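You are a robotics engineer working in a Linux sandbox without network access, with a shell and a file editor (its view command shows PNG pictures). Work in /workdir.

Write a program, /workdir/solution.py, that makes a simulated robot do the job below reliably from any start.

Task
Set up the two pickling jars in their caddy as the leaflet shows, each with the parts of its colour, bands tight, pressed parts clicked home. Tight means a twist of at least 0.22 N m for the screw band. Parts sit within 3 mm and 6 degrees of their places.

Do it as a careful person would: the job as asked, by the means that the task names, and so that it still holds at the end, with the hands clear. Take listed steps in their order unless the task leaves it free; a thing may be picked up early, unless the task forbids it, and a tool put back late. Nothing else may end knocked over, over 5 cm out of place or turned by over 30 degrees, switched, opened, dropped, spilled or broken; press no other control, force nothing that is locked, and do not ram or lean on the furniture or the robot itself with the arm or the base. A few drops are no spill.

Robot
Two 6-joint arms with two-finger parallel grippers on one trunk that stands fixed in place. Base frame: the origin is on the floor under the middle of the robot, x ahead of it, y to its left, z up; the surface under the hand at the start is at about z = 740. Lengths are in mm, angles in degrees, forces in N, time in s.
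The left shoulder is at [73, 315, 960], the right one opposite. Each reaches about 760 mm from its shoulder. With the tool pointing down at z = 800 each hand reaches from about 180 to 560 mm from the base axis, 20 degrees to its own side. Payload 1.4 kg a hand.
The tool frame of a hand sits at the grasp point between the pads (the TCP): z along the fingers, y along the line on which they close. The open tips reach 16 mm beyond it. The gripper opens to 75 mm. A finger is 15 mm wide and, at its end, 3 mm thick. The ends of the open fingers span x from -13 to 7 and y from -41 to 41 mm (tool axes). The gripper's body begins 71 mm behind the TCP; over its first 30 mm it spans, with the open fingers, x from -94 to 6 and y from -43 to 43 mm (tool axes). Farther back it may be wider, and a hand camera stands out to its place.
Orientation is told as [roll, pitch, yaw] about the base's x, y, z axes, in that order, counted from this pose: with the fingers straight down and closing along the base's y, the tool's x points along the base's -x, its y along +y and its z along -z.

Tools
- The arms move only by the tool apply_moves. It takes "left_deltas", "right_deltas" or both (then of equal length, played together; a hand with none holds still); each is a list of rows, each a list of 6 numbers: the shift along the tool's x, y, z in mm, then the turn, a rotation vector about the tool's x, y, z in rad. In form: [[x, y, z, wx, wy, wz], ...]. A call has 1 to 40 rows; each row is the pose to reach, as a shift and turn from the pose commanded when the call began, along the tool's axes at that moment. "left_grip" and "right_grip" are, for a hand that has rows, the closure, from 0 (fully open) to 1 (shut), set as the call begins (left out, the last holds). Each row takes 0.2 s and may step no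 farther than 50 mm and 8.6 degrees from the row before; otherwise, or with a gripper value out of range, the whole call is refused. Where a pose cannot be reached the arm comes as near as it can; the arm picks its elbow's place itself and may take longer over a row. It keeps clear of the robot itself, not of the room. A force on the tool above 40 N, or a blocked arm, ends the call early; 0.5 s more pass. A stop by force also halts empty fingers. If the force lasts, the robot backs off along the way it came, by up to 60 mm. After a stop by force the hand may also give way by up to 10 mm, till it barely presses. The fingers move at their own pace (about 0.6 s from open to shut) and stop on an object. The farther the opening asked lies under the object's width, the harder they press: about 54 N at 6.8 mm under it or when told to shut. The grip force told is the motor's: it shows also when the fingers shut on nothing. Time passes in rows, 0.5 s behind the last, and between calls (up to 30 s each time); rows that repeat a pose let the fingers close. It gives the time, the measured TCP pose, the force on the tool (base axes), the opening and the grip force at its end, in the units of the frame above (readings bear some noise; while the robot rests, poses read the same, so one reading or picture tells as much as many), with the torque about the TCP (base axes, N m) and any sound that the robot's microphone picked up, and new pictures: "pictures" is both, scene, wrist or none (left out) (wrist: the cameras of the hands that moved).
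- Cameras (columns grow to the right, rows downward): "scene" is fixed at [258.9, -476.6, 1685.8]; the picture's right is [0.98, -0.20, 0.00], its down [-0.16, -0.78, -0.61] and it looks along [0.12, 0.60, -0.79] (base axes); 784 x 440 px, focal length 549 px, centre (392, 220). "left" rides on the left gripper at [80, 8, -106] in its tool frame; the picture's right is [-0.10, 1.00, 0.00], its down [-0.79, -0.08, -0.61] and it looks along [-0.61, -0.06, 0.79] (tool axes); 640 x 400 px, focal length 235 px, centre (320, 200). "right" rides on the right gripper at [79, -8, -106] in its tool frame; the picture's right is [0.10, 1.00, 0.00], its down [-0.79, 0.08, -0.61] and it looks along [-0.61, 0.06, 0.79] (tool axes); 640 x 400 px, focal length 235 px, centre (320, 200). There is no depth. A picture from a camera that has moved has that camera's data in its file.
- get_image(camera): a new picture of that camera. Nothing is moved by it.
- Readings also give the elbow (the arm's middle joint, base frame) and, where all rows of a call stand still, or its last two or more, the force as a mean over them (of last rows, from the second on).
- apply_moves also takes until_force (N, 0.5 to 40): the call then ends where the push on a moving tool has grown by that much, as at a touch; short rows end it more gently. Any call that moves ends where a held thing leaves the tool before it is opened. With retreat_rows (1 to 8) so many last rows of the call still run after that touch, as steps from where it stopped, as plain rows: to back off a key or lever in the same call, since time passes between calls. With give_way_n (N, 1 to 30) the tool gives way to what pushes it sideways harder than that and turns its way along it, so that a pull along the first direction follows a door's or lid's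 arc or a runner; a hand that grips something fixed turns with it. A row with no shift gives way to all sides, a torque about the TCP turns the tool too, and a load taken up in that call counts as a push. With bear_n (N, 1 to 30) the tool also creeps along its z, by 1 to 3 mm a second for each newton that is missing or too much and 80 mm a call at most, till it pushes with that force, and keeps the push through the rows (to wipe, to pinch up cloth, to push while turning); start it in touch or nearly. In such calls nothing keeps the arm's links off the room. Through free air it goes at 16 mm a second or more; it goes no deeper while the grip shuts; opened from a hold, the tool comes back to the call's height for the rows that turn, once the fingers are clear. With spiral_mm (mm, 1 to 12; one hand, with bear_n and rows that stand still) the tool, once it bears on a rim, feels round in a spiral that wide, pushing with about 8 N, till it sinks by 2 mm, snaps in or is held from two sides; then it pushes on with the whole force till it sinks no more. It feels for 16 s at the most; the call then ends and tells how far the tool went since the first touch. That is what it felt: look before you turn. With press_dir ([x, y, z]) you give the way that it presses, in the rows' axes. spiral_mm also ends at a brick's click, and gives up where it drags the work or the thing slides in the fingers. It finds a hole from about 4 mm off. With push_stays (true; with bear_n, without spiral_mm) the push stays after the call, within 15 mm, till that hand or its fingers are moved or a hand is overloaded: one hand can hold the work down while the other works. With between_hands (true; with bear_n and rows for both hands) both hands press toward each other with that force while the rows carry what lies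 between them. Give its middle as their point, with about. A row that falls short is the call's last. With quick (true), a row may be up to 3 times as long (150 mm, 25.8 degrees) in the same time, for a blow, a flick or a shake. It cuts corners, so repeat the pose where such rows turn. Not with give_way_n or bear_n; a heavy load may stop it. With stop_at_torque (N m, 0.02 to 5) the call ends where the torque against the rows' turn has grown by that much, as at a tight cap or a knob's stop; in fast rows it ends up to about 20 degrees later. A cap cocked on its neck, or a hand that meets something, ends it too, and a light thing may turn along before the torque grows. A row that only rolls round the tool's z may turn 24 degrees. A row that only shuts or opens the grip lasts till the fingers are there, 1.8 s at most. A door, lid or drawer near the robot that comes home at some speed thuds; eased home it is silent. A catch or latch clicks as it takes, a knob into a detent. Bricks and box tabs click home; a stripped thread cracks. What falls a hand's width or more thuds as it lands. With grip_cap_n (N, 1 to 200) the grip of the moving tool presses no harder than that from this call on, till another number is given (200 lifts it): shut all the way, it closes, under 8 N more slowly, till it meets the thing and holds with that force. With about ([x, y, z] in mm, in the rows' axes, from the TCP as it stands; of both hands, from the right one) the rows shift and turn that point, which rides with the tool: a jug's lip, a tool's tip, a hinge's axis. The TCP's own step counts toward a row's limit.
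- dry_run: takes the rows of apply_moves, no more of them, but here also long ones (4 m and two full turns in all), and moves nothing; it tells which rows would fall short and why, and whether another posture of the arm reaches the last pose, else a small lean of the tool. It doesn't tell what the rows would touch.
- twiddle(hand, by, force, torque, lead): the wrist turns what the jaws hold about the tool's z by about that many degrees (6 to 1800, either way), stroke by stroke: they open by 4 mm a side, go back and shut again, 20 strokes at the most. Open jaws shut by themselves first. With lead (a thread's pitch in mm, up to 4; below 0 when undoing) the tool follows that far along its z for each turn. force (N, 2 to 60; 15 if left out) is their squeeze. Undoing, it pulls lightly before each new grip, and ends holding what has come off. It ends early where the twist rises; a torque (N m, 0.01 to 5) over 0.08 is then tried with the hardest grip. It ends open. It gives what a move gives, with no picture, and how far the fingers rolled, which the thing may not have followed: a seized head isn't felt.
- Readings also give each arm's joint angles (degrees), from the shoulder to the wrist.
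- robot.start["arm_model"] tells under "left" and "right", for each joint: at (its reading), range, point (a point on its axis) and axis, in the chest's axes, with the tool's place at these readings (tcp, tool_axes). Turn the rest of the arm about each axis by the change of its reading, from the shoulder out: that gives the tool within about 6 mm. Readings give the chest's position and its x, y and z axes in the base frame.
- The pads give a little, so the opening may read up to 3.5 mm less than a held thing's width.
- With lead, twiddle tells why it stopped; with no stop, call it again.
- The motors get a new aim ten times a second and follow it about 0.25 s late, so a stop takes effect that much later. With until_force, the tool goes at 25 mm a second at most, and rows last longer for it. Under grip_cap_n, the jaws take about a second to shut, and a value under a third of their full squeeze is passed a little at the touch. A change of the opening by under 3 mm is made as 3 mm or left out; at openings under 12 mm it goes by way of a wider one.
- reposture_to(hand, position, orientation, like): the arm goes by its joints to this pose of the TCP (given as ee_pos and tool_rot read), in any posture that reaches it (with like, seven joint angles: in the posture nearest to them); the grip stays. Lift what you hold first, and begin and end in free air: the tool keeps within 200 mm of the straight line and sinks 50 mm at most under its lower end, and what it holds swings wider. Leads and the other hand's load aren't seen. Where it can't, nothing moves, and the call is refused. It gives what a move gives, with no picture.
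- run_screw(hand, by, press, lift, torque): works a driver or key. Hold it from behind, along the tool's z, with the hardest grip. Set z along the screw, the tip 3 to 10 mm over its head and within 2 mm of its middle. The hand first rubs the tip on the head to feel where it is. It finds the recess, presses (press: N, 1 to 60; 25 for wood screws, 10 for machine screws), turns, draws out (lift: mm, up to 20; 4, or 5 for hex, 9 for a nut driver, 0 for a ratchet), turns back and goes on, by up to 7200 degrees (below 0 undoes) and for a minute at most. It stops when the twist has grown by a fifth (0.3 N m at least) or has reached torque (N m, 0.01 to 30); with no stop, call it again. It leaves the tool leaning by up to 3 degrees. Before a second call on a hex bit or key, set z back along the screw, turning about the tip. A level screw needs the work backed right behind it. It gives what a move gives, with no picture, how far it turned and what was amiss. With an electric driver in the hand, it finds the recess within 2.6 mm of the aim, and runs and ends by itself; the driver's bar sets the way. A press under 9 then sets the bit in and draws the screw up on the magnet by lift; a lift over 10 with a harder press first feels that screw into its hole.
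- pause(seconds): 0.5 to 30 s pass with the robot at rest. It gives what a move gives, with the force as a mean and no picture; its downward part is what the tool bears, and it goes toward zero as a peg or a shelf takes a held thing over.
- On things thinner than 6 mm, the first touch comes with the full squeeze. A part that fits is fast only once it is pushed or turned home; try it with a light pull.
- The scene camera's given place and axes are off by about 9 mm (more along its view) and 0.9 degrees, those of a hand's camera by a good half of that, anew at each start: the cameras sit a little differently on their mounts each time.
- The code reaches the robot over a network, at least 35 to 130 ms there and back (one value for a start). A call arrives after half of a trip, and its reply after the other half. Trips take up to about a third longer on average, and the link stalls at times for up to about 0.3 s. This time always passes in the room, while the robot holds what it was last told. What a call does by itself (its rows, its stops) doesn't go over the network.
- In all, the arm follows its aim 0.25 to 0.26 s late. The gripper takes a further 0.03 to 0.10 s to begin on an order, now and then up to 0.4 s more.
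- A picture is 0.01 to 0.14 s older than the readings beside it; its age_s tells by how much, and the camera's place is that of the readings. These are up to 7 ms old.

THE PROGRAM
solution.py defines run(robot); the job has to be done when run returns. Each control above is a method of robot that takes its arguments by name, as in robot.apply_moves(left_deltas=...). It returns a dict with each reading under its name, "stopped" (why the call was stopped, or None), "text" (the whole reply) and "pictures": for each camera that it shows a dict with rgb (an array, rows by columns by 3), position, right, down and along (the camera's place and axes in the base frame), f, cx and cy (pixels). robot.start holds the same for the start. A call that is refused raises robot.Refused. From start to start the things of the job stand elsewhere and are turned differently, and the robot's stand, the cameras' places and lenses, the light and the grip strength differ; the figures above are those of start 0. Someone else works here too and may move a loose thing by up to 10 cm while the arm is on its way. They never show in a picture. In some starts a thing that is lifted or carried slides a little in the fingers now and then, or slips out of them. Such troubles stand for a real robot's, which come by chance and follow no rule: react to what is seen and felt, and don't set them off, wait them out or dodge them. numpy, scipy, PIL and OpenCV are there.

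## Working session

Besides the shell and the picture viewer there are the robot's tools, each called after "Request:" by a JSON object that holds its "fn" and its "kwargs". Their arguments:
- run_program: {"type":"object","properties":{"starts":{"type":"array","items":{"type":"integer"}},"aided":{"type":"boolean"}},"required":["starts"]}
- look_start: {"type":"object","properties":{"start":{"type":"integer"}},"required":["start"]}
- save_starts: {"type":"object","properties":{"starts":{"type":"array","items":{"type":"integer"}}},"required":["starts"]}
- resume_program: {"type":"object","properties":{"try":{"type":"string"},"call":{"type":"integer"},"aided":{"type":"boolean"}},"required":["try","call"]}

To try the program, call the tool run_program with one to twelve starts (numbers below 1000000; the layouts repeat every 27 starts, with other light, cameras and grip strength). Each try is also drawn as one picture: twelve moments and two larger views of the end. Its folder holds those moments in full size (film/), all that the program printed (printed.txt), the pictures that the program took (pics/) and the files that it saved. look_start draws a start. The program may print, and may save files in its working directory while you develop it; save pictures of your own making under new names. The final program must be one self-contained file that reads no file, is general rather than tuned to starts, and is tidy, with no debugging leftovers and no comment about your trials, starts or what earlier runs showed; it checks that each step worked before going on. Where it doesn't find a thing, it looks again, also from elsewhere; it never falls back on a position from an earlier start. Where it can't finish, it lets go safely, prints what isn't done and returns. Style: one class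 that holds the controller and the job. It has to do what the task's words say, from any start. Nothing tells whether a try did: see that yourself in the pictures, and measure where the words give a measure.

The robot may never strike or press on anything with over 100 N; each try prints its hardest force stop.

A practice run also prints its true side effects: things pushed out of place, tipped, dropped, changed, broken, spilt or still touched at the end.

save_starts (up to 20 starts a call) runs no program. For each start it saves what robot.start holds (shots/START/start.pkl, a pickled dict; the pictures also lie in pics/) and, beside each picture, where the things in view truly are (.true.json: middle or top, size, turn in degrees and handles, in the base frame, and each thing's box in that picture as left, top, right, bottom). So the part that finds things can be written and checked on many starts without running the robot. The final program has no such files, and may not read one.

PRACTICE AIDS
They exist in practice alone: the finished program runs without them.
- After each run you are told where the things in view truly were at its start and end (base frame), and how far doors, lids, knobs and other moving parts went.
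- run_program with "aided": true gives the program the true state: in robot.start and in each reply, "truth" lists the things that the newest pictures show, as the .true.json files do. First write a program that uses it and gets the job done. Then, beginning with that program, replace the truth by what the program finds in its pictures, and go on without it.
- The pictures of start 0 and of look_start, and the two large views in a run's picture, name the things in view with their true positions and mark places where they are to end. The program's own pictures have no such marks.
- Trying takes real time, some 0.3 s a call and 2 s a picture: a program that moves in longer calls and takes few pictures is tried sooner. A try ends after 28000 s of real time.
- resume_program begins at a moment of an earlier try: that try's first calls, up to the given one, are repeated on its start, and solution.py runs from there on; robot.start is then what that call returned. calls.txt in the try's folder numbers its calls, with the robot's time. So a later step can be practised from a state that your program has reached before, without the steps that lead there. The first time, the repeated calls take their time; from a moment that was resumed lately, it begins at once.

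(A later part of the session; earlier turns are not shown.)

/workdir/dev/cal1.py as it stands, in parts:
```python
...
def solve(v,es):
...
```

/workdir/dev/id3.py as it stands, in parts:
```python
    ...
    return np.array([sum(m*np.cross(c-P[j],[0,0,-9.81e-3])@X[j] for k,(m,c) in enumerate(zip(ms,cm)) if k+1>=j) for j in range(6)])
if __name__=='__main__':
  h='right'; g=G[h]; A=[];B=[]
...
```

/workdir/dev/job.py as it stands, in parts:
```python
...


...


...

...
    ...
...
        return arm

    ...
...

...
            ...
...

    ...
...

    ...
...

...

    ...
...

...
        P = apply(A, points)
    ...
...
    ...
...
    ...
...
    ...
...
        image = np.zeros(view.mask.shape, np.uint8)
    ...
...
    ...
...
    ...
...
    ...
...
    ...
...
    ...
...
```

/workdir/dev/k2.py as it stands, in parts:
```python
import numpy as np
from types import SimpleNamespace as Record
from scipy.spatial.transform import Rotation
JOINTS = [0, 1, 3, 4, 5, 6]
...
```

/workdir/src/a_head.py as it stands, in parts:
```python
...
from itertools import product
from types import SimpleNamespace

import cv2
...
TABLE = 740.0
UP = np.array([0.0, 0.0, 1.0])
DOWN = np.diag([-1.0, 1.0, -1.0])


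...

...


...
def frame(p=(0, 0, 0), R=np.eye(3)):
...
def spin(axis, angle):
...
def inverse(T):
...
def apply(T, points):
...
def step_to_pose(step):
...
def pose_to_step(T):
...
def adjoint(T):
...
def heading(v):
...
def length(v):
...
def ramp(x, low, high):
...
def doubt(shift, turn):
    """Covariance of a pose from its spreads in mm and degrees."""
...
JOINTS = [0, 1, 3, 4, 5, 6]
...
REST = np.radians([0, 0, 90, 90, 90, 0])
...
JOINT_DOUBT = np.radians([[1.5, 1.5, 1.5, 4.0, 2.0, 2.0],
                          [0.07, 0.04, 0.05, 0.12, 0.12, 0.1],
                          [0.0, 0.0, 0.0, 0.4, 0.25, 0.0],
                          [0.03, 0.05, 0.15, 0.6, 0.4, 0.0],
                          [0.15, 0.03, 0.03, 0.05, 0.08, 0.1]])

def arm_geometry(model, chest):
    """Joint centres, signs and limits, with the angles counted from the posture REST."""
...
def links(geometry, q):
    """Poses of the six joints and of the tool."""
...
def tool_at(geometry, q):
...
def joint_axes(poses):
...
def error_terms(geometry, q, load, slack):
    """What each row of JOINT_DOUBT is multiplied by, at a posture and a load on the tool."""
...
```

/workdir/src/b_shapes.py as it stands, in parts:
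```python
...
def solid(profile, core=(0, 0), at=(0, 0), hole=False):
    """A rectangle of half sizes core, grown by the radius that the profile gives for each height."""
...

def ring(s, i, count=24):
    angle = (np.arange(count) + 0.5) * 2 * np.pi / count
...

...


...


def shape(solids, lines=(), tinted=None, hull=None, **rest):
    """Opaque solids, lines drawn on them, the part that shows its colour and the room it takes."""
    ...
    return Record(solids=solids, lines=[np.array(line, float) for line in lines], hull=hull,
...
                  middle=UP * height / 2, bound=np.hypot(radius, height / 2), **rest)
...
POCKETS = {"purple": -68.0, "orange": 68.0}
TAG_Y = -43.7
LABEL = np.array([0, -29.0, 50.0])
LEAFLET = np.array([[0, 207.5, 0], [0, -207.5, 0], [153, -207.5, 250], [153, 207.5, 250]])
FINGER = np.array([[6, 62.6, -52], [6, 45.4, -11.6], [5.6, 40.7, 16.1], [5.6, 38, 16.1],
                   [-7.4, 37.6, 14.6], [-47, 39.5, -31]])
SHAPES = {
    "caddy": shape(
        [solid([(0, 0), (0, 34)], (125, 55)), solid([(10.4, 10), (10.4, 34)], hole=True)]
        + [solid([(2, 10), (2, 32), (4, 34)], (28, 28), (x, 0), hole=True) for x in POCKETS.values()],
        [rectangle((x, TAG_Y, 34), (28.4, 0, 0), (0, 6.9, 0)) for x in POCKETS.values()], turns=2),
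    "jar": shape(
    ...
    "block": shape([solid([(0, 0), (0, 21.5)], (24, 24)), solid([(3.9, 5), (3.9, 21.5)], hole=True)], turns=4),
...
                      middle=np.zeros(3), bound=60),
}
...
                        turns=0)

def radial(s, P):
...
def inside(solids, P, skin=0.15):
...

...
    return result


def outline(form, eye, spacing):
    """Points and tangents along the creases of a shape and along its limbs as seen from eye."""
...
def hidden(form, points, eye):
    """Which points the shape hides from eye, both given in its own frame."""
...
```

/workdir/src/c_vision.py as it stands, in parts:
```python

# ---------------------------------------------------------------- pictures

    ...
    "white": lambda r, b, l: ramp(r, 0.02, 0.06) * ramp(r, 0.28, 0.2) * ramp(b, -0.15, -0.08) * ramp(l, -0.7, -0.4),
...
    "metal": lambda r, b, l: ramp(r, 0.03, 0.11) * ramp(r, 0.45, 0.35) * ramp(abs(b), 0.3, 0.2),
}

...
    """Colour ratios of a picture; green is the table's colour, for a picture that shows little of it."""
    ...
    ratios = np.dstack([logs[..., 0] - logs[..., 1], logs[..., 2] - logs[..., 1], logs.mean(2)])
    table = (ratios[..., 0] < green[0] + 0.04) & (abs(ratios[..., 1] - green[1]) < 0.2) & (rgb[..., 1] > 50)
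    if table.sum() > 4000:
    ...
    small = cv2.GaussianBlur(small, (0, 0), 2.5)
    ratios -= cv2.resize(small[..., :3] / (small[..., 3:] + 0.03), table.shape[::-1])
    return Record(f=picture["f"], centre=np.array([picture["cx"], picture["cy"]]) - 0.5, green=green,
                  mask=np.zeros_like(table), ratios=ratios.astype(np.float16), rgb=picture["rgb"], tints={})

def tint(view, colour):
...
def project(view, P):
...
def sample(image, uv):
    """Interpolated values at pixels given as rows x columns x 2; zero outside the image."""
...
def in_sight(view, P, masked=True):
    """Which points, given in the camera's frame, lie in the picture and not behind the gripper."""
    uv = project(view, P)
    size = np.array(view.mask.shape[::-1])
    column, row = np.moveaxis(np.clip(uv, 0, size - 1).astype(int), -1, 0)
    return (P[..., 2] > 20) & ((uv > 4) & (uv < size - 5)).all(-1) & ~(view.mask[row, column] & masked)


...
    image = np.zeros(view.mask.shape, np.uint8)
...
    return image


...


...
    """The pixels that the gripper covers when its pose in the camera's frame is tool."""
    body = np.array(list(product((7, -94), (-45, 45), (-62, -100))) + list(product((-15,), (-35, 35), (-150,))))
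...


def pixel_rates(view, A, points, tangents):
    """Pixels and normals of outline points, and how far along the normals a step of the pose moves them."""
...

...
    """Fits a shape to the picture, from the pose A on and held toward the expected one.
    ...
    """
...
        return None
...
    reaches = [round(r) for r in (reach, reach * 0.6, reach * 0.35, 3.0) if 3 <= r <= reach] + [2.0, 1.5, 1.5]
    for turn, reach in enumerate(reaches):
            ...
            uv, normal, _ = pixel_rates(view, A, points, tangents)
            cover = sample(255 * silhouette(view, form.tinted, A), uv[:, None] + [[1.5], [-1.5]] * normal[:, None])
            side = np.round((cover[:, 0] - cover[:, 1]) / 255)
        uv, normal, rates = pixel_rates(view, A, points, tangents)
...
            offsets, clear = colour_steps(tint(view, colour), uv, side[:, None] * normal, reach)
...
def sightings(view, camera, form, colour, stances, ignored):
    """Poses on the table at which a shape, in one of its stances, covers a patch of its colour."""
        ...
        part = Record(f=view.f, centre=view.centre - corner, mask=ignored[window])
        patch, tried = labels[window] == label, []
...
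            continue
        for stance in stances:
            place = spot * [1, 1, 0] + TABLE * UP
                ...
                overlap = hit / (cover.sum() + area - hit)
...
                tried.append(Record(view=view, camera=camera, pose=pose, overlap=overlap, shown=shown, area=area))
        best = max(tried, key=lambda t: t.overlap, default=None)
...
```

```bash
cd /workdir/src; python - <<'E'
import re
s=open('b_shapes.py').read()
ring=s[s.index('def ring('):s.index('def outline(')]
s=s.replace(ring,'')
s=s.replace('def shape(solids',ring+'''def patches(solids):
    """Convex pieces that add to a silhouette, or cut from it, as pairs of corners and value."""
    return [(np.vstack([ring(s, i), ring(s, min(i + 1, len(s.r) - 1))]), int(not s.hole))
            for s in solids for i in range(max(len(s.r) - 1, 1))]


def finger_patches(opening):
    corners = np.vstack([FINGER, [[7, 64, -68], [-90, 38, -62]]]) + [0, opening / 2 - 37.5, 0]
    return [(piece * [1, side, 1], 1) for piece in (corners[1:6], corners[[0, 1, 5, 6, 7]]) for side in (-1, 1)]


def shape(solids''')
s=s.replace("tinted=tinted or [s for s in solids if not s.hole], height=height, radius=radius,","tinted=patches(tinted or [s for s in solids if not s.hole]), height=height, radius=radius,")
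s=s.replace('''"fingers": Record(solids=[], lines=[FINGER, FINGER * [1, -1, 1]], middle=np.zeros(3), bound=60),
}''','''"fingers": Record(solids=[], lines=[FINGER, FINGER * [1, -1, 1]], tinted=finger_patches(75),
                      middle=np.zeros(3), bound=60),
}
HOLDER_FLOOR = 11.0
SHAPES["stand"] = shape(SHAPES["holder"].hull + [solid(np.c_[s.r, s.z + HOLDER_FLOOR]) for s in SHAPES["tamper"].hull],
                        turns=0)''')
open('b_shapes.py','w').write(s)
s=open('c_vision.py').read()
a=s.index('def fill('); b=s.index('def pixel_rates(')
s=s[:a]+'''def silhouette(view, pieces, A):
    """The pixels that convex pieces cover when their pose in the camera's frame is A."""
    image = np.zeros(view.mask.shape, np.uint8)
    for corners, value in pieces:
        P = apply(A, corners)
        if P[:, 2].max() > 20:
            hull = cv2.convexHull(np.int32(np.clip(project(view, P), -2000, 2000) * 16))
            cv2.fillConvexPoly(image, hull, value, shift=4)
    return image


def grown(image, pixels):
    return cv2.dilate(np.uint8(image), np.ones((2 * pixels + 1,) * 2, np.uint8)) > 0


def gripper_mask(view, tool, opening):
    """The pixels that the gripper covers when its pose in the camera's frame is tool."""
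    body = np.array(list(product((7, -94), (-45, 45), (-62, -100))) + list(product((-15,), (-35, 35), (-150,))))
    return grown(silhouette(view, finger_patches(opening) + [(body, 1)], tool), 3)


'''+s[b:]
s=s.replace("def develop(picture, mask, green):","def develop(picture, green):").replace("(rgb[..., 1] > 50) & ~mask","(rgb[..., 1] > 50)").replace("mask.shape[::-1])\n    return Record(f=picture[\"f\"], centre=np.array([picture[\"cx\"], picture[\"cy\"]]) - 0.5, mask=mask, green=green,\n                  ratios","table.shape[::-1])\n    return Record(f=picture[\"f\"], centre=np.array([picture[\"cx\"], picture[\"cy\"]]) - 0.5, green=green,\n                  mask=np.zeros_like(table), ratios")
s=s.replace('''    "metal":''','''    "dark": lambda r, b, l: ramp(l, -0.6, -1.0) * ramp(r, 0.0, 0.05) * ramp(r, 0.4, 0.3),
    "metal":''')
s=s.replace('''def fit(view, form, colour, A, expected, covariance, visible, reach):''','''def fit(view, form, colour, A, expected, covariance, visible):''')
s=s.replace('''    reaches = [round(r)''','''    corners = np.vstack([piece for piece, _ in form.tinted])[::7]
    corners = corners[in_sight(view, apply(A, corners), False)]
    if len(corners) == 0:
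        return None
    rates = pixel_rates(view, A, corners, np.cross(corners - form.middle, inverse(A)[:3, 3]) / 1e4)[2]
    reach = min(3 * np.sqrt((rates @ covariance * rates).sum(1).mean()), 16)
    reaches = [round(r)''')
s=s.replace("if reach > 2 and colour:","if reach > 2:").replace('''            side = np.zeros(len(uv))
            if colour:
                cover = sample(255 * silhouette(view, form.tinted, A), uv[:, None] + [[1.5], [-1.5]] * normal[:, None])
                side = np.round((cover[:, 0] - cover[:, 1]) / 255)
''','''            cover = sample(255 * silhouette(view, form.tinted, A), uv[:, None] + [[1.5], [-1.5]] * normal[:, None])
            side = np.round((cover[:, 0] - cover[:, 1]) / 255)
''')
s=s.replace('''        patch, tried = labels[window] == label, []
''','''        patch, tried = labels[window] == label, []
        if tint(view, "table")[window][grown(patch, 5) & ~grown(patch, 2)].mean() < 60:
            continue
''')
s=s.replace('''shown = cover.sum() / whole.sum() * in_sight(view, apply(inverse(camera) @ pose, ring(
                    solid([(form.radius, form.height / 2)]), 0)), False).mean()
''','''corners = apply(inverse(camera) @ pose, np.vstack([piece for piece, _ in form.tinted]))
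                shown = cover.sum() / whole.sum() * in_sight(view, corners, False).mean()
''').replace("tried.append(Record(pose=pose,","tried.append(Record(view=view, pose=pose,")
open('c_vision.py','w').write(s)
E
cat > e_model.py <<'E'

# ---------------------------------------------------------------- the job

SIDES = ("left", "right")
COLOURS = ("purple", "orange")
STACK = ("jar", "weight", "lid", "band", "grommet", "airlock", "bell", "cap")
PLAIN = {"caddy": "brown", "weight": "white", "bell": "white", "band": "metal",
         "tamper": "wood", "holder": "wood", "block": "wood"}
MAP = np.stack(np.meshgrid(np.arange(100, 1200, 10.0), np.arange(-1000, 1000, 10.0), TABLE, indexing="ij"), -1)[:, :, 0]


def standing(yaw=0.0):
    return frame(R=spin(2, yaw))


def lying(kind, yaw):
    """A round part on its side, its middle above the origin and its top toward yaw."""
    form = SHAPES[kind]
    return frame(form.radius * UP, spin(2, yaw) @ spin(1, np.pi / 2)) @ frame(-form.middle)


def stances(kind):
    turns = SHAPES[kind].turns
    if kind == "airlock":
        return [lying(kind, yaw) for yaw in np.radians(np.arange(0, 360, 15))]
    return [standing(yaw) for yaw in (np.radians(np.arange(0, 360 / turns, 7.5)) if turns else [0])]


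class Unfinished(Exception):
    """A step could not be done."""


class Pickler:
    """The controller and the job."""

    def __init__(self, robot):
        self.robot = robot
        self.covariance = np.zeros((0, 0))
        self.nodes = []
        self.green = np.array([-0.05, -0.19, 4.7])
        self.arms = [self.new_arm(side, robot.start) for side in SIDES]
        self.things = [self.new_thing(kind, colour) for kind in STACK for colour in COLOURS]
        self.caddy, self.tamper, self.holder = (self.new_thing(kind) for kind in ("caddy", "tamper", "holder"))
        self.things += [self.caddy, self.tamper, self.holder, self.new_thing("block"), self.new_thing("block")]
        self.leaflet = None
        self.table = np.zeros(MAP.shape[:2], bool)
        self.table_edges = np.zeros((0, 3))

    # ------------------------------------------------------------ the model and its filter

    def new_slot(self, covariance):
        size = len(self.covariance)
        self.covariance = np.pad(self.covariance, (0, len(covariance)))
        self.covariance[size:, size:] = covariance
        return slice(size, size + len(covariance))

    def new_node(self, parent, local, covariance, **rest):
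        self.nodes.append(Record(parent=parent, local=local, slot=self.new_slot(covariance), **rest))
        return self.nodes[-1]

    def new_thing(self, kind, colour=None):
        shade = PLAIN.get(kind, "cabbage" if (kind, colour) == ("jar", "purple") else colour)
        return self.new_node(None, frame(), np.zeros((6, 6)), kind=kind, colour=None if kind in PLAIN else colour,
                             shade=shade, form=SHAPES[kind], known=False, placed=False, faces=np.zeros(4))

    def new_arm(self, side, start):
        geometry = arm_geometry(start["arm_model"][side], np.round(start["chest position"]))
        foot = geometry.points[0]
        base = self.new_node(None, frame(foot), doubt((15, 6, 6), (0.4, 0.8, 0.01)))
        arm = Record(side=side, geometry=geometry, base=base, errors=np.zeros(JOINT_DOUBT.shape), held=None,
                     slot=self.new_slot(np.diag(JOINT_DOUBT.ravel() ** 2)), slack=np.zeros(6), load=np.zeros(3),
                     outward=np.sign(foot[1]), opening=start[side + "_gripper_width"])
        arm.q = arm.command = self.joints_read(arm, start)
        picture = start["pictures"][side]
        axes = Rotation.from_matrix(np.c_[picture["right"], picture["down"], picture["along"]]).as_matrix()
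        mount = inverse(tool_at(geometry, arm.q)) @ frame(picture["position"], axes)
        arm.camera = self.new_node(arm, mount, doubt(4, 0.5))
        arm.fingers = self.new_node(arm, frame(), np.zeros((6, 6)), kind="fingers", form=SHAPES["fingers"], shade="dark")
        return arm

    @staticmethod
    def joints_read(arm, reply):
        """The joint readings, sharpened by the finer reading of the tool's position."""
        q = arm.geometry.sign * (np.radians(reply[arm.side + "_joint angles"])[JOINTS] - REST)
        poses = links(arm.geometry, q)
        rates = np.cross(joint_axes(poses), poses[6, :3, 3] - poses[:6, :3, 3])
        return q + rates @ np.linalg.solve(rates.T @ rates + 2e4 * np.eye(3), reply[arm.side + "_ee_pos"] - poses[6, :3, 3])

    def locate(self, node):
        """A node's pose in the base frame, and how the filter's state moves it. An arm stands for its tool."""
        if node is None:
            return np.eye(4), np.zeros((6, len(self.covariance)))
        if hasattr(node, "geometry"):
            T, rates = self.locate(node.base)
            terms = error_terms(node.geometry, node.q, node.load, node.slack)
            poses = T @ frame(-node.geometry.points[0]) @ links(node.geometry, node.q + (terms * node.errors).sum(0))
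            axes = joint_axes(poses)
            screws = np.c_[np.cross(poses[:6, :3, 3], axes), axes].T
            rates[:, node.slot] = (screws[:, None] * terms).reshape(6, -1)
            return poses[6], rates
        T, rates = self.locate(node.parent)
        T = T @ node.local
        rates[:, node.slot] = adjoint(T)
        return T, rates

    def pose(self, node):
        if node is None or hasattr(node, "geometry"):
            return self.locate(node)[0]
        return self.pose(node.parent) @ node.local

    def relative(self, origin, node):
        (A, origin_rates), (B, rates) = self.locate(origin), self.locate(node)
        return inverse(A) @ B, adjoint(inverse(B)) @ (rates - origin_rates)

    def attach(self, thing, parent, local, covariance):
        """Starts a thing's estimate anew, at a pose in its parent's frame."""
        thing.parent, thing.local, thing.known = parent, local, True
        self.covariance[thing.slot], self.covariance[:, thing.slot] = 0, 0
        self.covariance[thing.slot, thing.slot] = covariance

    def put_on_table(self, thing, pose, shift, turn):
        axes = np.kron(np.eye(2), pose[:3, :3])
        upright = pose[2, 2] > 0.7
        spread = doubt((shift, shift, 0.1), (0.1, 0.1, turn if thing.form.turns or not upright else 0))
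        self.attach(thing, None, pose, axes.T @ spread @ axes)

    def assume(self, arm, q, slack):
        """Takes a new posture; the drift of the joints fades with the way gone."""
        keep = np.exp(-abs(q - arm.q).sum() / np.radians(25) - 0.03)
        drift = np.arange(6, 12) + arm.slot.start
        arm.q, arm.slack = q, slack
        arm.errors[1] *= keep
        self.covariance[drift] *= keep
        self.covariance[:, drift] *= keep
        self.covariance[drift, drift] += (1 - keep ** 2) * JOINT_DOUBT[1] ** 2

    def correct(self, origin, node, fitted):
        """The iterated update of the filter by a pose that was fitted to a picture."""
        distance = length(fitted.A[:3, 3])
        damping = np.linalg.inv(np.eye(6) + fitted.H @ doubt(0.1 + distance / 1200, 0.3 + 20 / node.form.bound))
        H, b, total = damping @ fitted.H, damping @ fitted.b, np.zeros(len(self.covariance))
        for _ in range(3):
            A, rates = self.relative(origin, node)
            gain = self.covariance @ rates.T @ np.linalg.inv(np.eye(6) + H @ rates @ self.covariance @ rates.T)
            change = gain @ (b - H @ (pose_to_step(inverse(fitted.A) @ A) - rates @ total)) - total
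            total += change
            steps = step_to_pose(np.array([change[other.slot] for other in self.nodes]))
            for other, step in zip(self.nodes, steps):
                other.local = other.local @ step
            for arm in self.arms:
                arm.errors += change[arm.slot].reshape(JOINT_DOUBT.shape)
            if abs(change).max() < 0.5:
                break
        self.covariance -= gain @ H @ rates @ self.covariance
        self.covariance = (self.covariance + self.covariance.T) / 2

    # ------------------------------------------------------------ seeing

    def new_view(self, arm, picture):
        view = develop(picture, self.green)
        self.green = view.green
        view.arm, view.q, view.slack, view.opening = arm, arm.q, arm.slack, arm.opening
        view.mask = gripper_mask(view, inverse(arm.camera.local), view.opening)
        return view

    def recall(self, view):
        """Puts the arm of the model where it stood for a picture, and gives the camera's pose."""
        if view.arm.q is not view.q:
            self.assume(view.arm, view.q, view.slack)
        return self.pose(view.arm.camera)

    def visible(self, view, thing, points, A):
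        """Which points of a thing neither the gripper nor any known thing hides."""
        P = apply(A, points)
        if thing.kind == "fingers":
            return in_sight(view, P, False) & (points[:, 2] > -45)
        at_tool = apply(view.arm.camera.local, P)
        between = (abs(at_tool[:, 1]) < view.opening / 2 + 1) & (length(at_tool) < 60)
        seen = in_sight(view, P, ~between)
        camera = self.pose(view.arm.camera)
        for other in self.things:
            if other.known and seen.any():
                B = inverse(A) if other is thing else inverse(self.pose(other)) @ camera
                seen[seen] = ~hidden(other.form, apply(B, P[seen]), B[:3, 3])
        return seen

    def observe(self, view, thing, start=None):
        """Fits a thing to a picture and learns from it. True if it's there, False if not, None if out of sight."""
        expected, rates = self.relative(view.arm.camera, thing)
        fitted = fit(view, thing.form, thing.shade, expected if start is None else start, expected,
                     rates @ self.covariance @ rates.T, lambda points, A: self.visible(view, thing, points, A))
        thing.fitted = fitted
        if fitted is None:
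            return None
        if fitted.coloured < 0.5 or fitted.support < 0.35:
            return False
        self.correct(view.arm.camera, thing, fitted)
        if thing.kind == "jar":
            self.read_label(view, thing)
        return True

    def observe_all(self, view):
        """Fits the things that appear large enough, the largest first, and notes which were seen."""
        camera = self.recall(view)
        sizes = [(thing.form.bound * view.f / length(self.pose(thing)[:3, 3] - camera[:3, 3]), thing)
                 for thing in self.things if thing.known]
        for thing in self.things:
            thing.seen = None
        for size, thing in sorted(sizes, key=lambda pair: -pair[0]):
            if size > 7:
                thing.seen = self.observe(view, thing)

    def read_label(self, view, jar):
        """Gathers for each face of a jar how surely it bears the label, and turns the jar's frame to the best."""
        A = self.relative(view.arm.camera, jar)[0]
        spots = LABEL + np.array(list(product(np.linspace(-16, 16, 7), [0], np.linspace(-10, 10, 5))))
        for face in range(4):
            B = A @ standing(face * np.pi / 2)
            facing = -(inverse(B)[:3, 3] - LABEL)[1] / length(inverse(B)[:3, 3] - LABEL)
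            points = spots @ spin(2, face * np.pi / 2).T
            seen = self.visible(view, jar, points, A) if facing > 0.2 else np.zeros(1, bool)
            if seen.mean() > 0.4:
                red, _, light = sample(view.ratios.astype(np.float32), project(view, apply(A, points[seen]))[None])[0].T
                paper = np.mean((red < 0.25) & (red > 0.02) & (light > -0.8))
                jar.faces[face] += (np.clip(4 * paper - 1.4, -1, 1)) * seen.mean() * min(2 * facing, 1)
        best = jar.faces.argmax()
        quarter = standing(best * np.pi / 2)
        jar.local, jar.faces = jar.local @ quarter, np.roll(jar.faces, -best)
        self.covariance[jar.slot] = adjoint(quarter).T @ self.covariance[jar.slot]
        self.covariance[:, jar.slot] = self.covariance[:, jar.slot] @ adjoint(quarter)

    def covered(self, view, camera, leaflet_too):
        """The pixels taken by the gripper, by known things and, if asked, by the leaflet."""
        image = np.zeros(view.mask.shape, np.uint8)
        for thing in self.things:
            if thing.known:
                image |= silhouette(view, patches(thing.form.hull), inverse(camera) @ self.pose(thing))
        if leaflet_too and self.leaflet is not None:
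            image |= silhouette(view, [(np.vstack([LEAFLET, LEAFLET * [1, 1, 0]]), 1)], inverse(camera) @ self.leaflet)
        return grown(image, 2) | view.mask

    def find_caddy(self, views):
        """Finds the caddy in pictures of cameras that may still be far off, and sets those right by it."""
        caddy, found = self.caddy, []
        for view in views:
            found += sightings(view, self.recall(view), caddy.form, caddy.shade, stances("caddy"), view.mask)
        found = sorted((s for s in found if s.overlap > 0.65), key=lambda s: -s.overlap * s.shown ** 2)
        for s in found:
            s.pose = inverse(s.camera) @ s.pose
        for s in found:
            pose = self.recall(s.view) @ s.pose
            ways = [s.pose, s.pose @ standing(np.pi)]
            if not caddy.known:
                votes = [sum(sample(tint(s.view, colour), project(s.view, apply(A, np.array(list(product(
                    x + np.arange(-20, 21, 5), TAG_Y + np.arange(-20, 21, 4), [34])))))[None]).mean()
                    * (colour == "purple") for colour, x in POCKETS.items()) for A in ways]
                if max(votes) > 25:
                    start = ways[np.argmax(votes)]
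                    pose = self.recall(s.view) @ start
                    self.put_on_table(caddy, frame([*pose[:2, 3], TABLE], spin(2, heading(pose[:3, 0]))), 40, 10)
                    caddy.known = bool(self.observe(s.view, caddy, start))
            elif length(pose[:2, 3] - caddy.local[:2, 3]) < 90:
                self.observe(s.view, caddy, ways[int(pose[:3, 0] @ caddy.local[:3, 0] < 0)])

    def map_table(self, views):
        """Marks where the table was seen, and takes the outline of that."""
        for view in views:
            P = apply(inverse(self.recall(view)), MAP)
            green = sample(tint(view, "table"), project(view, P)) > 200
            self.table |= green & in_sight(view, P) & (length(P) < 1000)
        solid_part = cv2.morphologyEx(np.uint8(self.table), cv2.MORPH_OPEN, np.ones((5, 5), np.uint8))
        _, labels, boxes, _ = cv2.connectedComponentsWithStats(solid_part)
        if len(boxes) > 1:
            cells = np.float32(MAP[labels == 1 + boxes[1:, 4].argmax()][:, :2])
            corners = cv2.boxPoints(cv2.minAreaRect(cells)).astype(float)
            middles = (corners + np.roll(corners, 1, axis=0)) / 2
            normals = (middles - corners.mean(0)) / length(middles - corners.mean(0))[:, None]
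            self.table_edges = np.c_[normals, (normals * middles).sum(1)]

    def on_table(self, points):
        """How far points lie inside the table's outline."""
        return (self.table_edges[:, 2] - points[..., :2] @ self.table_edges[:, :2].T).min(-1)

    def find_leaflet(self, views):
        """Searches the pose at which the leaflet's margin is white, with no white just beyond it."""
        across, up = LEAFLET[0] - LEAFLET[1], LEAFLET[2] - LEAFLET[1]

        def border(inset):
            u, v = np.array([(a, b) for a, b in product(np.linspace(0, 1, 9), np.linspace(0, 1, 5))
                             if a in (0, 1) or b == 0]).T[:, :, None]
            return (LEAFLET[1] + u * across + v * up
                    + inset * ((1 - 2 * u) * across / length(across) + (1 - 2 * v) * up / length(up)))

        cameras = [inverse(self.recall(view)) for view in views]
        best, spans = np.array([750, self.pose(self.caddy)[1, 3], 0]), np.array([300, 360, 1.2])
        for count, gap in ((25, 30), (9, 14), (9, 8), (9, 5)):
            grid = best + spans * np.array(list(product(np.linspace(-1, 1, count), repeat=3)))
            poses = frame(np.c_[grid[:, :2], np.full(len(grid), TABLE)], spin(2, grid[:, 2]))
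            score = np.zeros(len(grid))
            for sign in (1, -1):
                points = apply(poses, border(sign * gap)).astype(np.float32)
                for view, camera in zip(views, cameras):
                    P = apply(camera.astype(np.float32), points)
                    score += sign * (in_sight(view, P) * (sample(tint(view, "white"), project(view, P)) - 100)).sum(1)
            best, spans = grid[score.argmax()], spans * 3 / (count - 1)
        self.leaflet = poses[score.argmax()]

    def find(self, wanted, views):
        """Looks for things on the table; each goes to the spot at which most pictures show its shape."""
        groups = {(thing.kind, thing.shade): [] for thing in wanted}
        for view in views:
            camera = self.recall(view)
            covers = [self.covered(view, camera, leaflet_too) for leaflet_too in (False, True)]
            for (kind, shade), found in groups.items():
                found += sightings(view, camera, SHAPES["stand" if kind == "holder" else kind], shade, stances(kind),
                                   covers[shade in ("white", "metal", "wood")])
        choices = []
        for key, found in groups.items():
            for s in found:
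                s.spot = apply(s.pose, SHAPES[key[0]].middle[None])[0]
                s.worth = (s.overlap - 0.5) * s.shown * min(s.area / 200, 1)
            choices += [(sum(t.worth for t in found if length(t.spot - s.spot) < 15) + s.worth, key, s)
                        for s in found if s.overlap > 0.6 and self.on_table(s.spot) > 0]
        for _, key, s in sorted(choices, key=lambda choice: -choice[0]):
            thing = next((t for t in wanted if not t.known and (t.kind, t.shade) == key), None)
            if thing and self.room(s.spot[None], [t for t in self.things if t.known])[0] > 6:
                self.recall(s.view)
                self.put_on_table(thing, s.pose, 5, 8)
                thing.known = bool(self.observe(s.view, thing, inverse(s.camera) @ s.pose))
                if thing.known and thing is self.holder:
                    self.attach(self.tamper, thing, frame(HOLDER_FLOOR * UP), doubt((0.7, 0.7, 0.3), (1.5, 1.5, 0)))

    def room(self, points, things):
        """The distance of points from the nearest of these things."""
        result = np.full(points.shape[:-1], 1e3)
        for thing in things:
            result = np.minimum(result, distance(thing.form, apply(inverse(self.pose(thing)), points)))
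        return result

    def missing(self):
        return [thing for thing in self.things if not thing.known and thing not in (self.tamper, self.caddy)]

    def make_sense(self, views):
        """Builds the model from the pictures of the survey."""
        for view in views:
            self.observe(view, view.arm.fingers)
        for view in views:
            view.mask = gripper_mask(view, inverse(view.arm.camera.local), view.opening)
        self.find_caddy(views)
        if not self.caddy.known:
            return
        self.map_table(views)
        self.find_leaflet(views)
        for _ in range(3):
            wanted = self.missing()
            if wanted:
                self.find(wanted, views)
                for view in views:
                    self.observe_all(view)
        self.table[:] = False
        self.map_table(views)
        self.find_leaflet(views)

E
python - <<'E'
s=open('/workdir/src/b_shapes.py').read()
s=s.replace('''def outline(''','''def distance(form, P):
    """About how far points in a shape's frame lie from its hull; below zero inside."""
    result = np.inf
    for s in form.hull:
        out = radial(s, P)
        for r, low, high in zip(np.maximum(s.r[:-1], s.r[1:]), s.z[:-1], s.z[1:]):
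            if high > low:
                x, y = out - r, np.maximum(low - P[..., 2], P[..., 2] - high)
                result = np.minimum(result, np.hypot(np.maximum(x, 0), np.maximum(y, 0)) + np.minimum(np.maximum(x, y), 0))
    return result


def outline(''')
open('/workdir/src/b_shapes.py','w').write(s)
s=open('/workdir/src/c_vision.py').read()
s=s.replace("Record(view=view, pose=pose,","Record(view=view, camera=camera, pose=pose,")
open('/workdir/src/c_vision.py','w').write(s)
s=open('/workdir/src/a_head.py').read()
s=s.replace("from types import SimpleNamespace as Record\n","from types import SimpleNamespace\n").replace('''DOWN = np.diag([-1.0, 1.0, -1.0])
''','''DOWN = np.diag([-1.0, 1.0, -1.0])


class Record(SimpleNamespace):
    """Named values; a record equals only itself."""

    __eq__, __ne__, __hash__ = object.__eq__, object.__ne__, object.__hash__
''')
open('/workdir/src/a_head.py','w').write(s)
E
cat > /workdir/build.sh <<'E'
#!/bin/sh
cat /workdir/src/[a-z]_*.py > /workdir/dev/job.py
E
chmod +x /workdir/build.sh; /workdir/build.sh
cat > /workdir/dev/show.py <<'E'
import numpy as np, cv2, json, glob
import job; from job import *
np.set_printoptions(precision=2,suppress=True,linewidth=200)
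def overlay(c,view,k=2,gamma=.75):
    cam=c.recall(view); im=cv2.resize((255*(view.rgb/255.)**gamma).astype(np.uint8),None,fx=k,fy=k,interpolation=cv2.INTER_CUBIC)
    def dots(uv,col):
        for p in uv: cv2.circle(im,tuple(np.rint((p+.5)*k-.5).astype(int).tolist()),1 if k>2 else 0,col,-1)
    for t in c.things+([view.arm.fingers] if view.opening>74 else []):
        if getattr(t,'known',True):
            A=inverse(cam)@c.pose(t); eye=inverse(A)[:3,3]
            X,_=outline(t.form,eye,2.5*length(eye)/view.f); ok=c.visible(view,t,X,A)
            dots(project(view,apply(A,X[ok])),{True:(0,255,255),False:(255,0,0),None:(255,255,0)}[getattr(t,'seen',True)])
    if c.leaflet is not None:
        X=np.vstack([np.linspace(a,b,50) for a,b in zip(LEAFLET,np.roll(LEAFLET,1,0))]); P=apply(inverse(cam)@c.leaflet,X); dots(project(view,P[in_sight(view,P)]),(0,0,255))
    X=MAP[abs(c.on_table(MAP))<5] if len(c.table_edges) else MAP[0,:0]; P=apply(inverse(cam),X); dots(project(view,P[in_sight(view,P)]),(255,0,255))
    return np.ascontiguousarray(im[::-1,::-1])
def sheet(ims,cols,path='/workdir/v/a.png'):
    ims=list(ims)
    while len(ims)%cols: ims.append(ims[0]*0)
    cv2.imwrite(path,np.vstack([np.hstack(ims[i:i+cols]) for i in range(0,len(ims),cols)])[...,::-1])
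NAMES={'jar caddy':('caddy',None),'cabbage jar':('jar','purple'),'carrot jar':('jar','orange'),'pickle weight':('weight',None),'float bell':('bell',None),'wooden tamper':('tamper',None),'screw band':('band',None),'airlock rest':('block',None)}
for col in COLOURS:
    for n,k in (('jar lid','lid'),('grommet','grommet'),('airlock','airlock'),('dust cap','cap')): NAMES[f'{col} {n}']=(k,col)
def truth(start):
    out={}
    for f in glob.glob(f'/workdir/shots/{start%27}/pics/*.true.json'):
        for t in json.load(open(f))['things']: out[(t['name'],tuple(t['centre']))]=t
    return list(out.values())
def compare(c,things):
    A=[];B=[];N=[];Y=[]
    for t in things:
        if t['name'] not in NAMES: print('??',t['name']); continue
        cand=[x for x in c.things if x.known and (x.kind,x.colour)==NAMES[t['name']]]
        if not cand: print('MISSING',t['name'],t['centre']); continue
        mids=[apply(c.pose(x),x.form.middle[None])[0] for x in cand]; i=np.argmin([length(m-t['centre']) for m in mids])
        if length(mids[i]-t['centre'])>45: print('WRONG',t['name'],t['centre'],mids[i]); continue
        A.append(mids[i]);B.append(t['centre']);N.append(t['name']); T=c.pose(cand[i])
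        if cand[i].kind in('jar','caddy','airlock'): Y.append((t['name'],np.degrees(heading(-T[:3,2] if cand[i].kind=='airlock' else T[:3,0]))-t['yaw'],cand[i].faces.round(1).tolist() if cand[i].kind=='jar' else ''))
    A=np.array(A)[:,:2]@[1,1j];B=np.array(B)[:,:2]@[1,1j]; a=np.angle(np.sum((B-B.mean())*np.conj(A-A.mean()))); E=abs((A-A.mean())*np.exp(1j*a)-(B-B.mean()))
    print(f'  shift {abs(A.mean()-B.mean()):.1f} rot {np.degrees(a):.2f} rms {np.sqrt((E**2).mean()):.2f} max {E.max():.1f} {N[E.argmax()]};',*[f'{n.split()[0][:3]}.{n.split()[-1][:3]} {(y+np.degrees(a)+180)%360-180:.0f}{f}' for n,y,f in Y])
E
cat > /workdir/dev/t_survey.py <<'E'
import sys,pickle,time
from show import *
def load(s,run='010'):
    G,L=pickle.load(open(f'/workdir/runs/{run}_start{s}/log.pkl','rb'))
    c=Pickler(Record(start=L[0][2])); V=[]
    for t,h,r in L[1:]:
        arm=c.arms[SIDES.index(h)]; q=c.joints_read(arm,r); c.assume(arm,q,np.clip(arm.slack+(q-arm.q)/np.radians(.2),-1,1))
        if t=='view': V.append(c.new_view(arm,r['pictures'][h]))
    return c,V
if __name__=='__main__':
  for s in map(int,sys.argv[1:]):
    t0=time.time(); c,V=load(s); c.make_sense(V); print(s,f'{time.time()-t0:.1f}s missing',[(t.kind,t.colour) for t in c.things if not t.known],'table',c.table_edges[:,2],'leaf',c.leaflet[:2,3],np.degrees(heading(c.leaflet[:3,0])).round())
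    compare(c,truth(s))
  ims=[]
  for v in V[1::2]: c.observe_all(v); ims.append(overlay(c,v)[200:])
  sheet([cv2.resize(i,None,fx=.78,fy=.78,interpolation=cv2.INTER_AREA) for i in ims],2)
E
cd /workdir/dev; python t_survey.py 30
```

```text
30 9.3s missing [('jar', 'orange'), ('lid', 'purple')] table [ 478.5  -301.02  877.   1028.59] leaf [ 768.6  -216.43] 2.0
MISSING purple jar lid [488.0, 230.0, 749.0]
MISSING carrot jar [620.0, -420.0, 791.0]
WRONG purple airlock [571.0, 300.0, 756.0] [730.41 190.64 756.5 ]
WRONG purple dust cap [738.0, 175.0, 747.0] [479.1  240.14 747.04]
  shift 6.8 rot -1.27 rms 2.02 max 4.4 screw band; jar.cad 0 cab.jar -92[0.0, 0.0, -7.9, -5.4]
```

```bash
cd /workdir; ls -la . src dev; wc -l src/*; cat build.sh
```

```text
.:
total 48
drwxr-xr-x  9 agent agent 4096 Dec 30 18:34 .
drwxr-xr-x 22 root  root  4096 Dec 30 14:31 ..
-rwxr-xr-x  1 agent agent   60 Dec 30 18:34 build.sh
drwxr-xr-x  3 agent agent 4096 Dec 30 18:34 dev
drwxr-xr-x  2 agent agent 4096 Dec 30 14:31 pics
drwxr-xr-x 18 agent agent 4096 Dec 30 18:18 runs
drwxr-xr-x 42 agent agent 4096 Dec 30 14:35 shots
-rw-r--r--  1 agent agent 1486 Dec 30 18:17 solution.py
drwxr-xr-x  2 agent agent 4096 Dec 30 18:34 src
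drwxr-xr-x  3 agent agent 4096 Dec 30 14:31 start0
drwxr-xr-x  2 agent agent 4096 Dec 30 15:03 v

dev:
total 396
drwxr-xr-x 3 agent agent   4096 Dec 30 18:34 .
drwxr-xr-x 9 agent agent   4096 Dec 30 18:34 ..
drwxr-xr-x 2 agent agent   4096 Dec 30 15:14 __pycache__
-rw-r--r-- 1 agent agent   1998 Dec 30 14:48 arm1.py
-rw-r--r-- 1 agent agent   1989 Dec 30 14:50 arm2.py
-rw-r--r-- 1 agent agent   2034 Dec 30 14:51 arm3.py
-rw-r--r-- 1 agent agent   2361 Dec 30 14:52 arm4.py
-rw-r--r-- 1 agent agent 120354 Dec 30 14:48 ba.pkl
-rw-r--r-- 1 agent agent   5148 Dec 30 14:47 ba.py
-rw-r--r-- 1 agent agent   4339 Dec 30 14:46 cal1.py
-rw-r--r-- 1 agent agent   1812 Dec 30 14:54 close.py
-rw-r--r-- 1 agent agent   2222 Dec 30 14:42 ex.py
-rw-r--r-- 1 agent agent   4184 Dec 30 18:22 fing.py
-rw-r--r-- 1 agent agent   1646 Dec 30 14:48 geo.json
-rw-r--r-- 1 agent agent    662 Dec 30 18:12 id1.py
-rw-r--r-- 1 agent agent    750 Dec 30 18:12 id2.py
-rw-r--r-- 1 agent agent   1497 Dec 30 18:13 id3.py
-rw-r--r-- 1 agent agent    455 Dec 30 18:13 id4.py
-rw-r--r-- 1 agent agent  45000 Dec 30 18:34 job.py
-rw-r--r-- 1 agent agent   3430 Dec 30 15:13 k2.py
-rw-r--r-- 1 agent agent   1676 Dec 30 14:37 kin.py
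-rw-r--r-- 1 agent agent   4155 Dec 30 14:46 o0.txt
-rw-r--r-- 1 agent agent   4185 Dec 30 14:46 o27.txt
-rw-r--r-- 1 agent agent  53389 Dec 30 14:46 poses_005_start0.pkl
-rw-r--r-- 1 agent agent  53389 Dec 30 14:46 poses_005_start27.pkl
-rw-r--r-- 1 agent agent   3228 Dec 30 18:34 show.py
-rw-r--r-- 1 agent agent    898 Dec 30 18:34 t_survey.py
-rw-r--r-- 1 agent agent   7951 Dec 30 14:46 vis.py

src:
total 60
drwxr-xr-x 2 agent agent  4096 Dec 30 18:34 .
drwxr-xr-x 9 agent agent  4096 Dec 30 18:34 ..
-rw-r--r-- 1 agent agent  6641 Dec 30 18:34 a_head.py
-rw-r--r-- 1 agent agent  8221 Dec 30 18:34 b_shapes.py
-rw-r--r-- 1 agent agent 10886 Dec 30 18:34 c_vision.py
-rw-r--r-- 1 agent agent 19252 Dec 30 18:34 e_model.py
  175 src/a_head.py
  157 src/b_shapes.py
  203 src/c_vision.py
  363 src/e_model.py
  898 total
#!/bin/sh
cat /workdir/src/[a-z]_*.py > /workdir/dev/job.py
```

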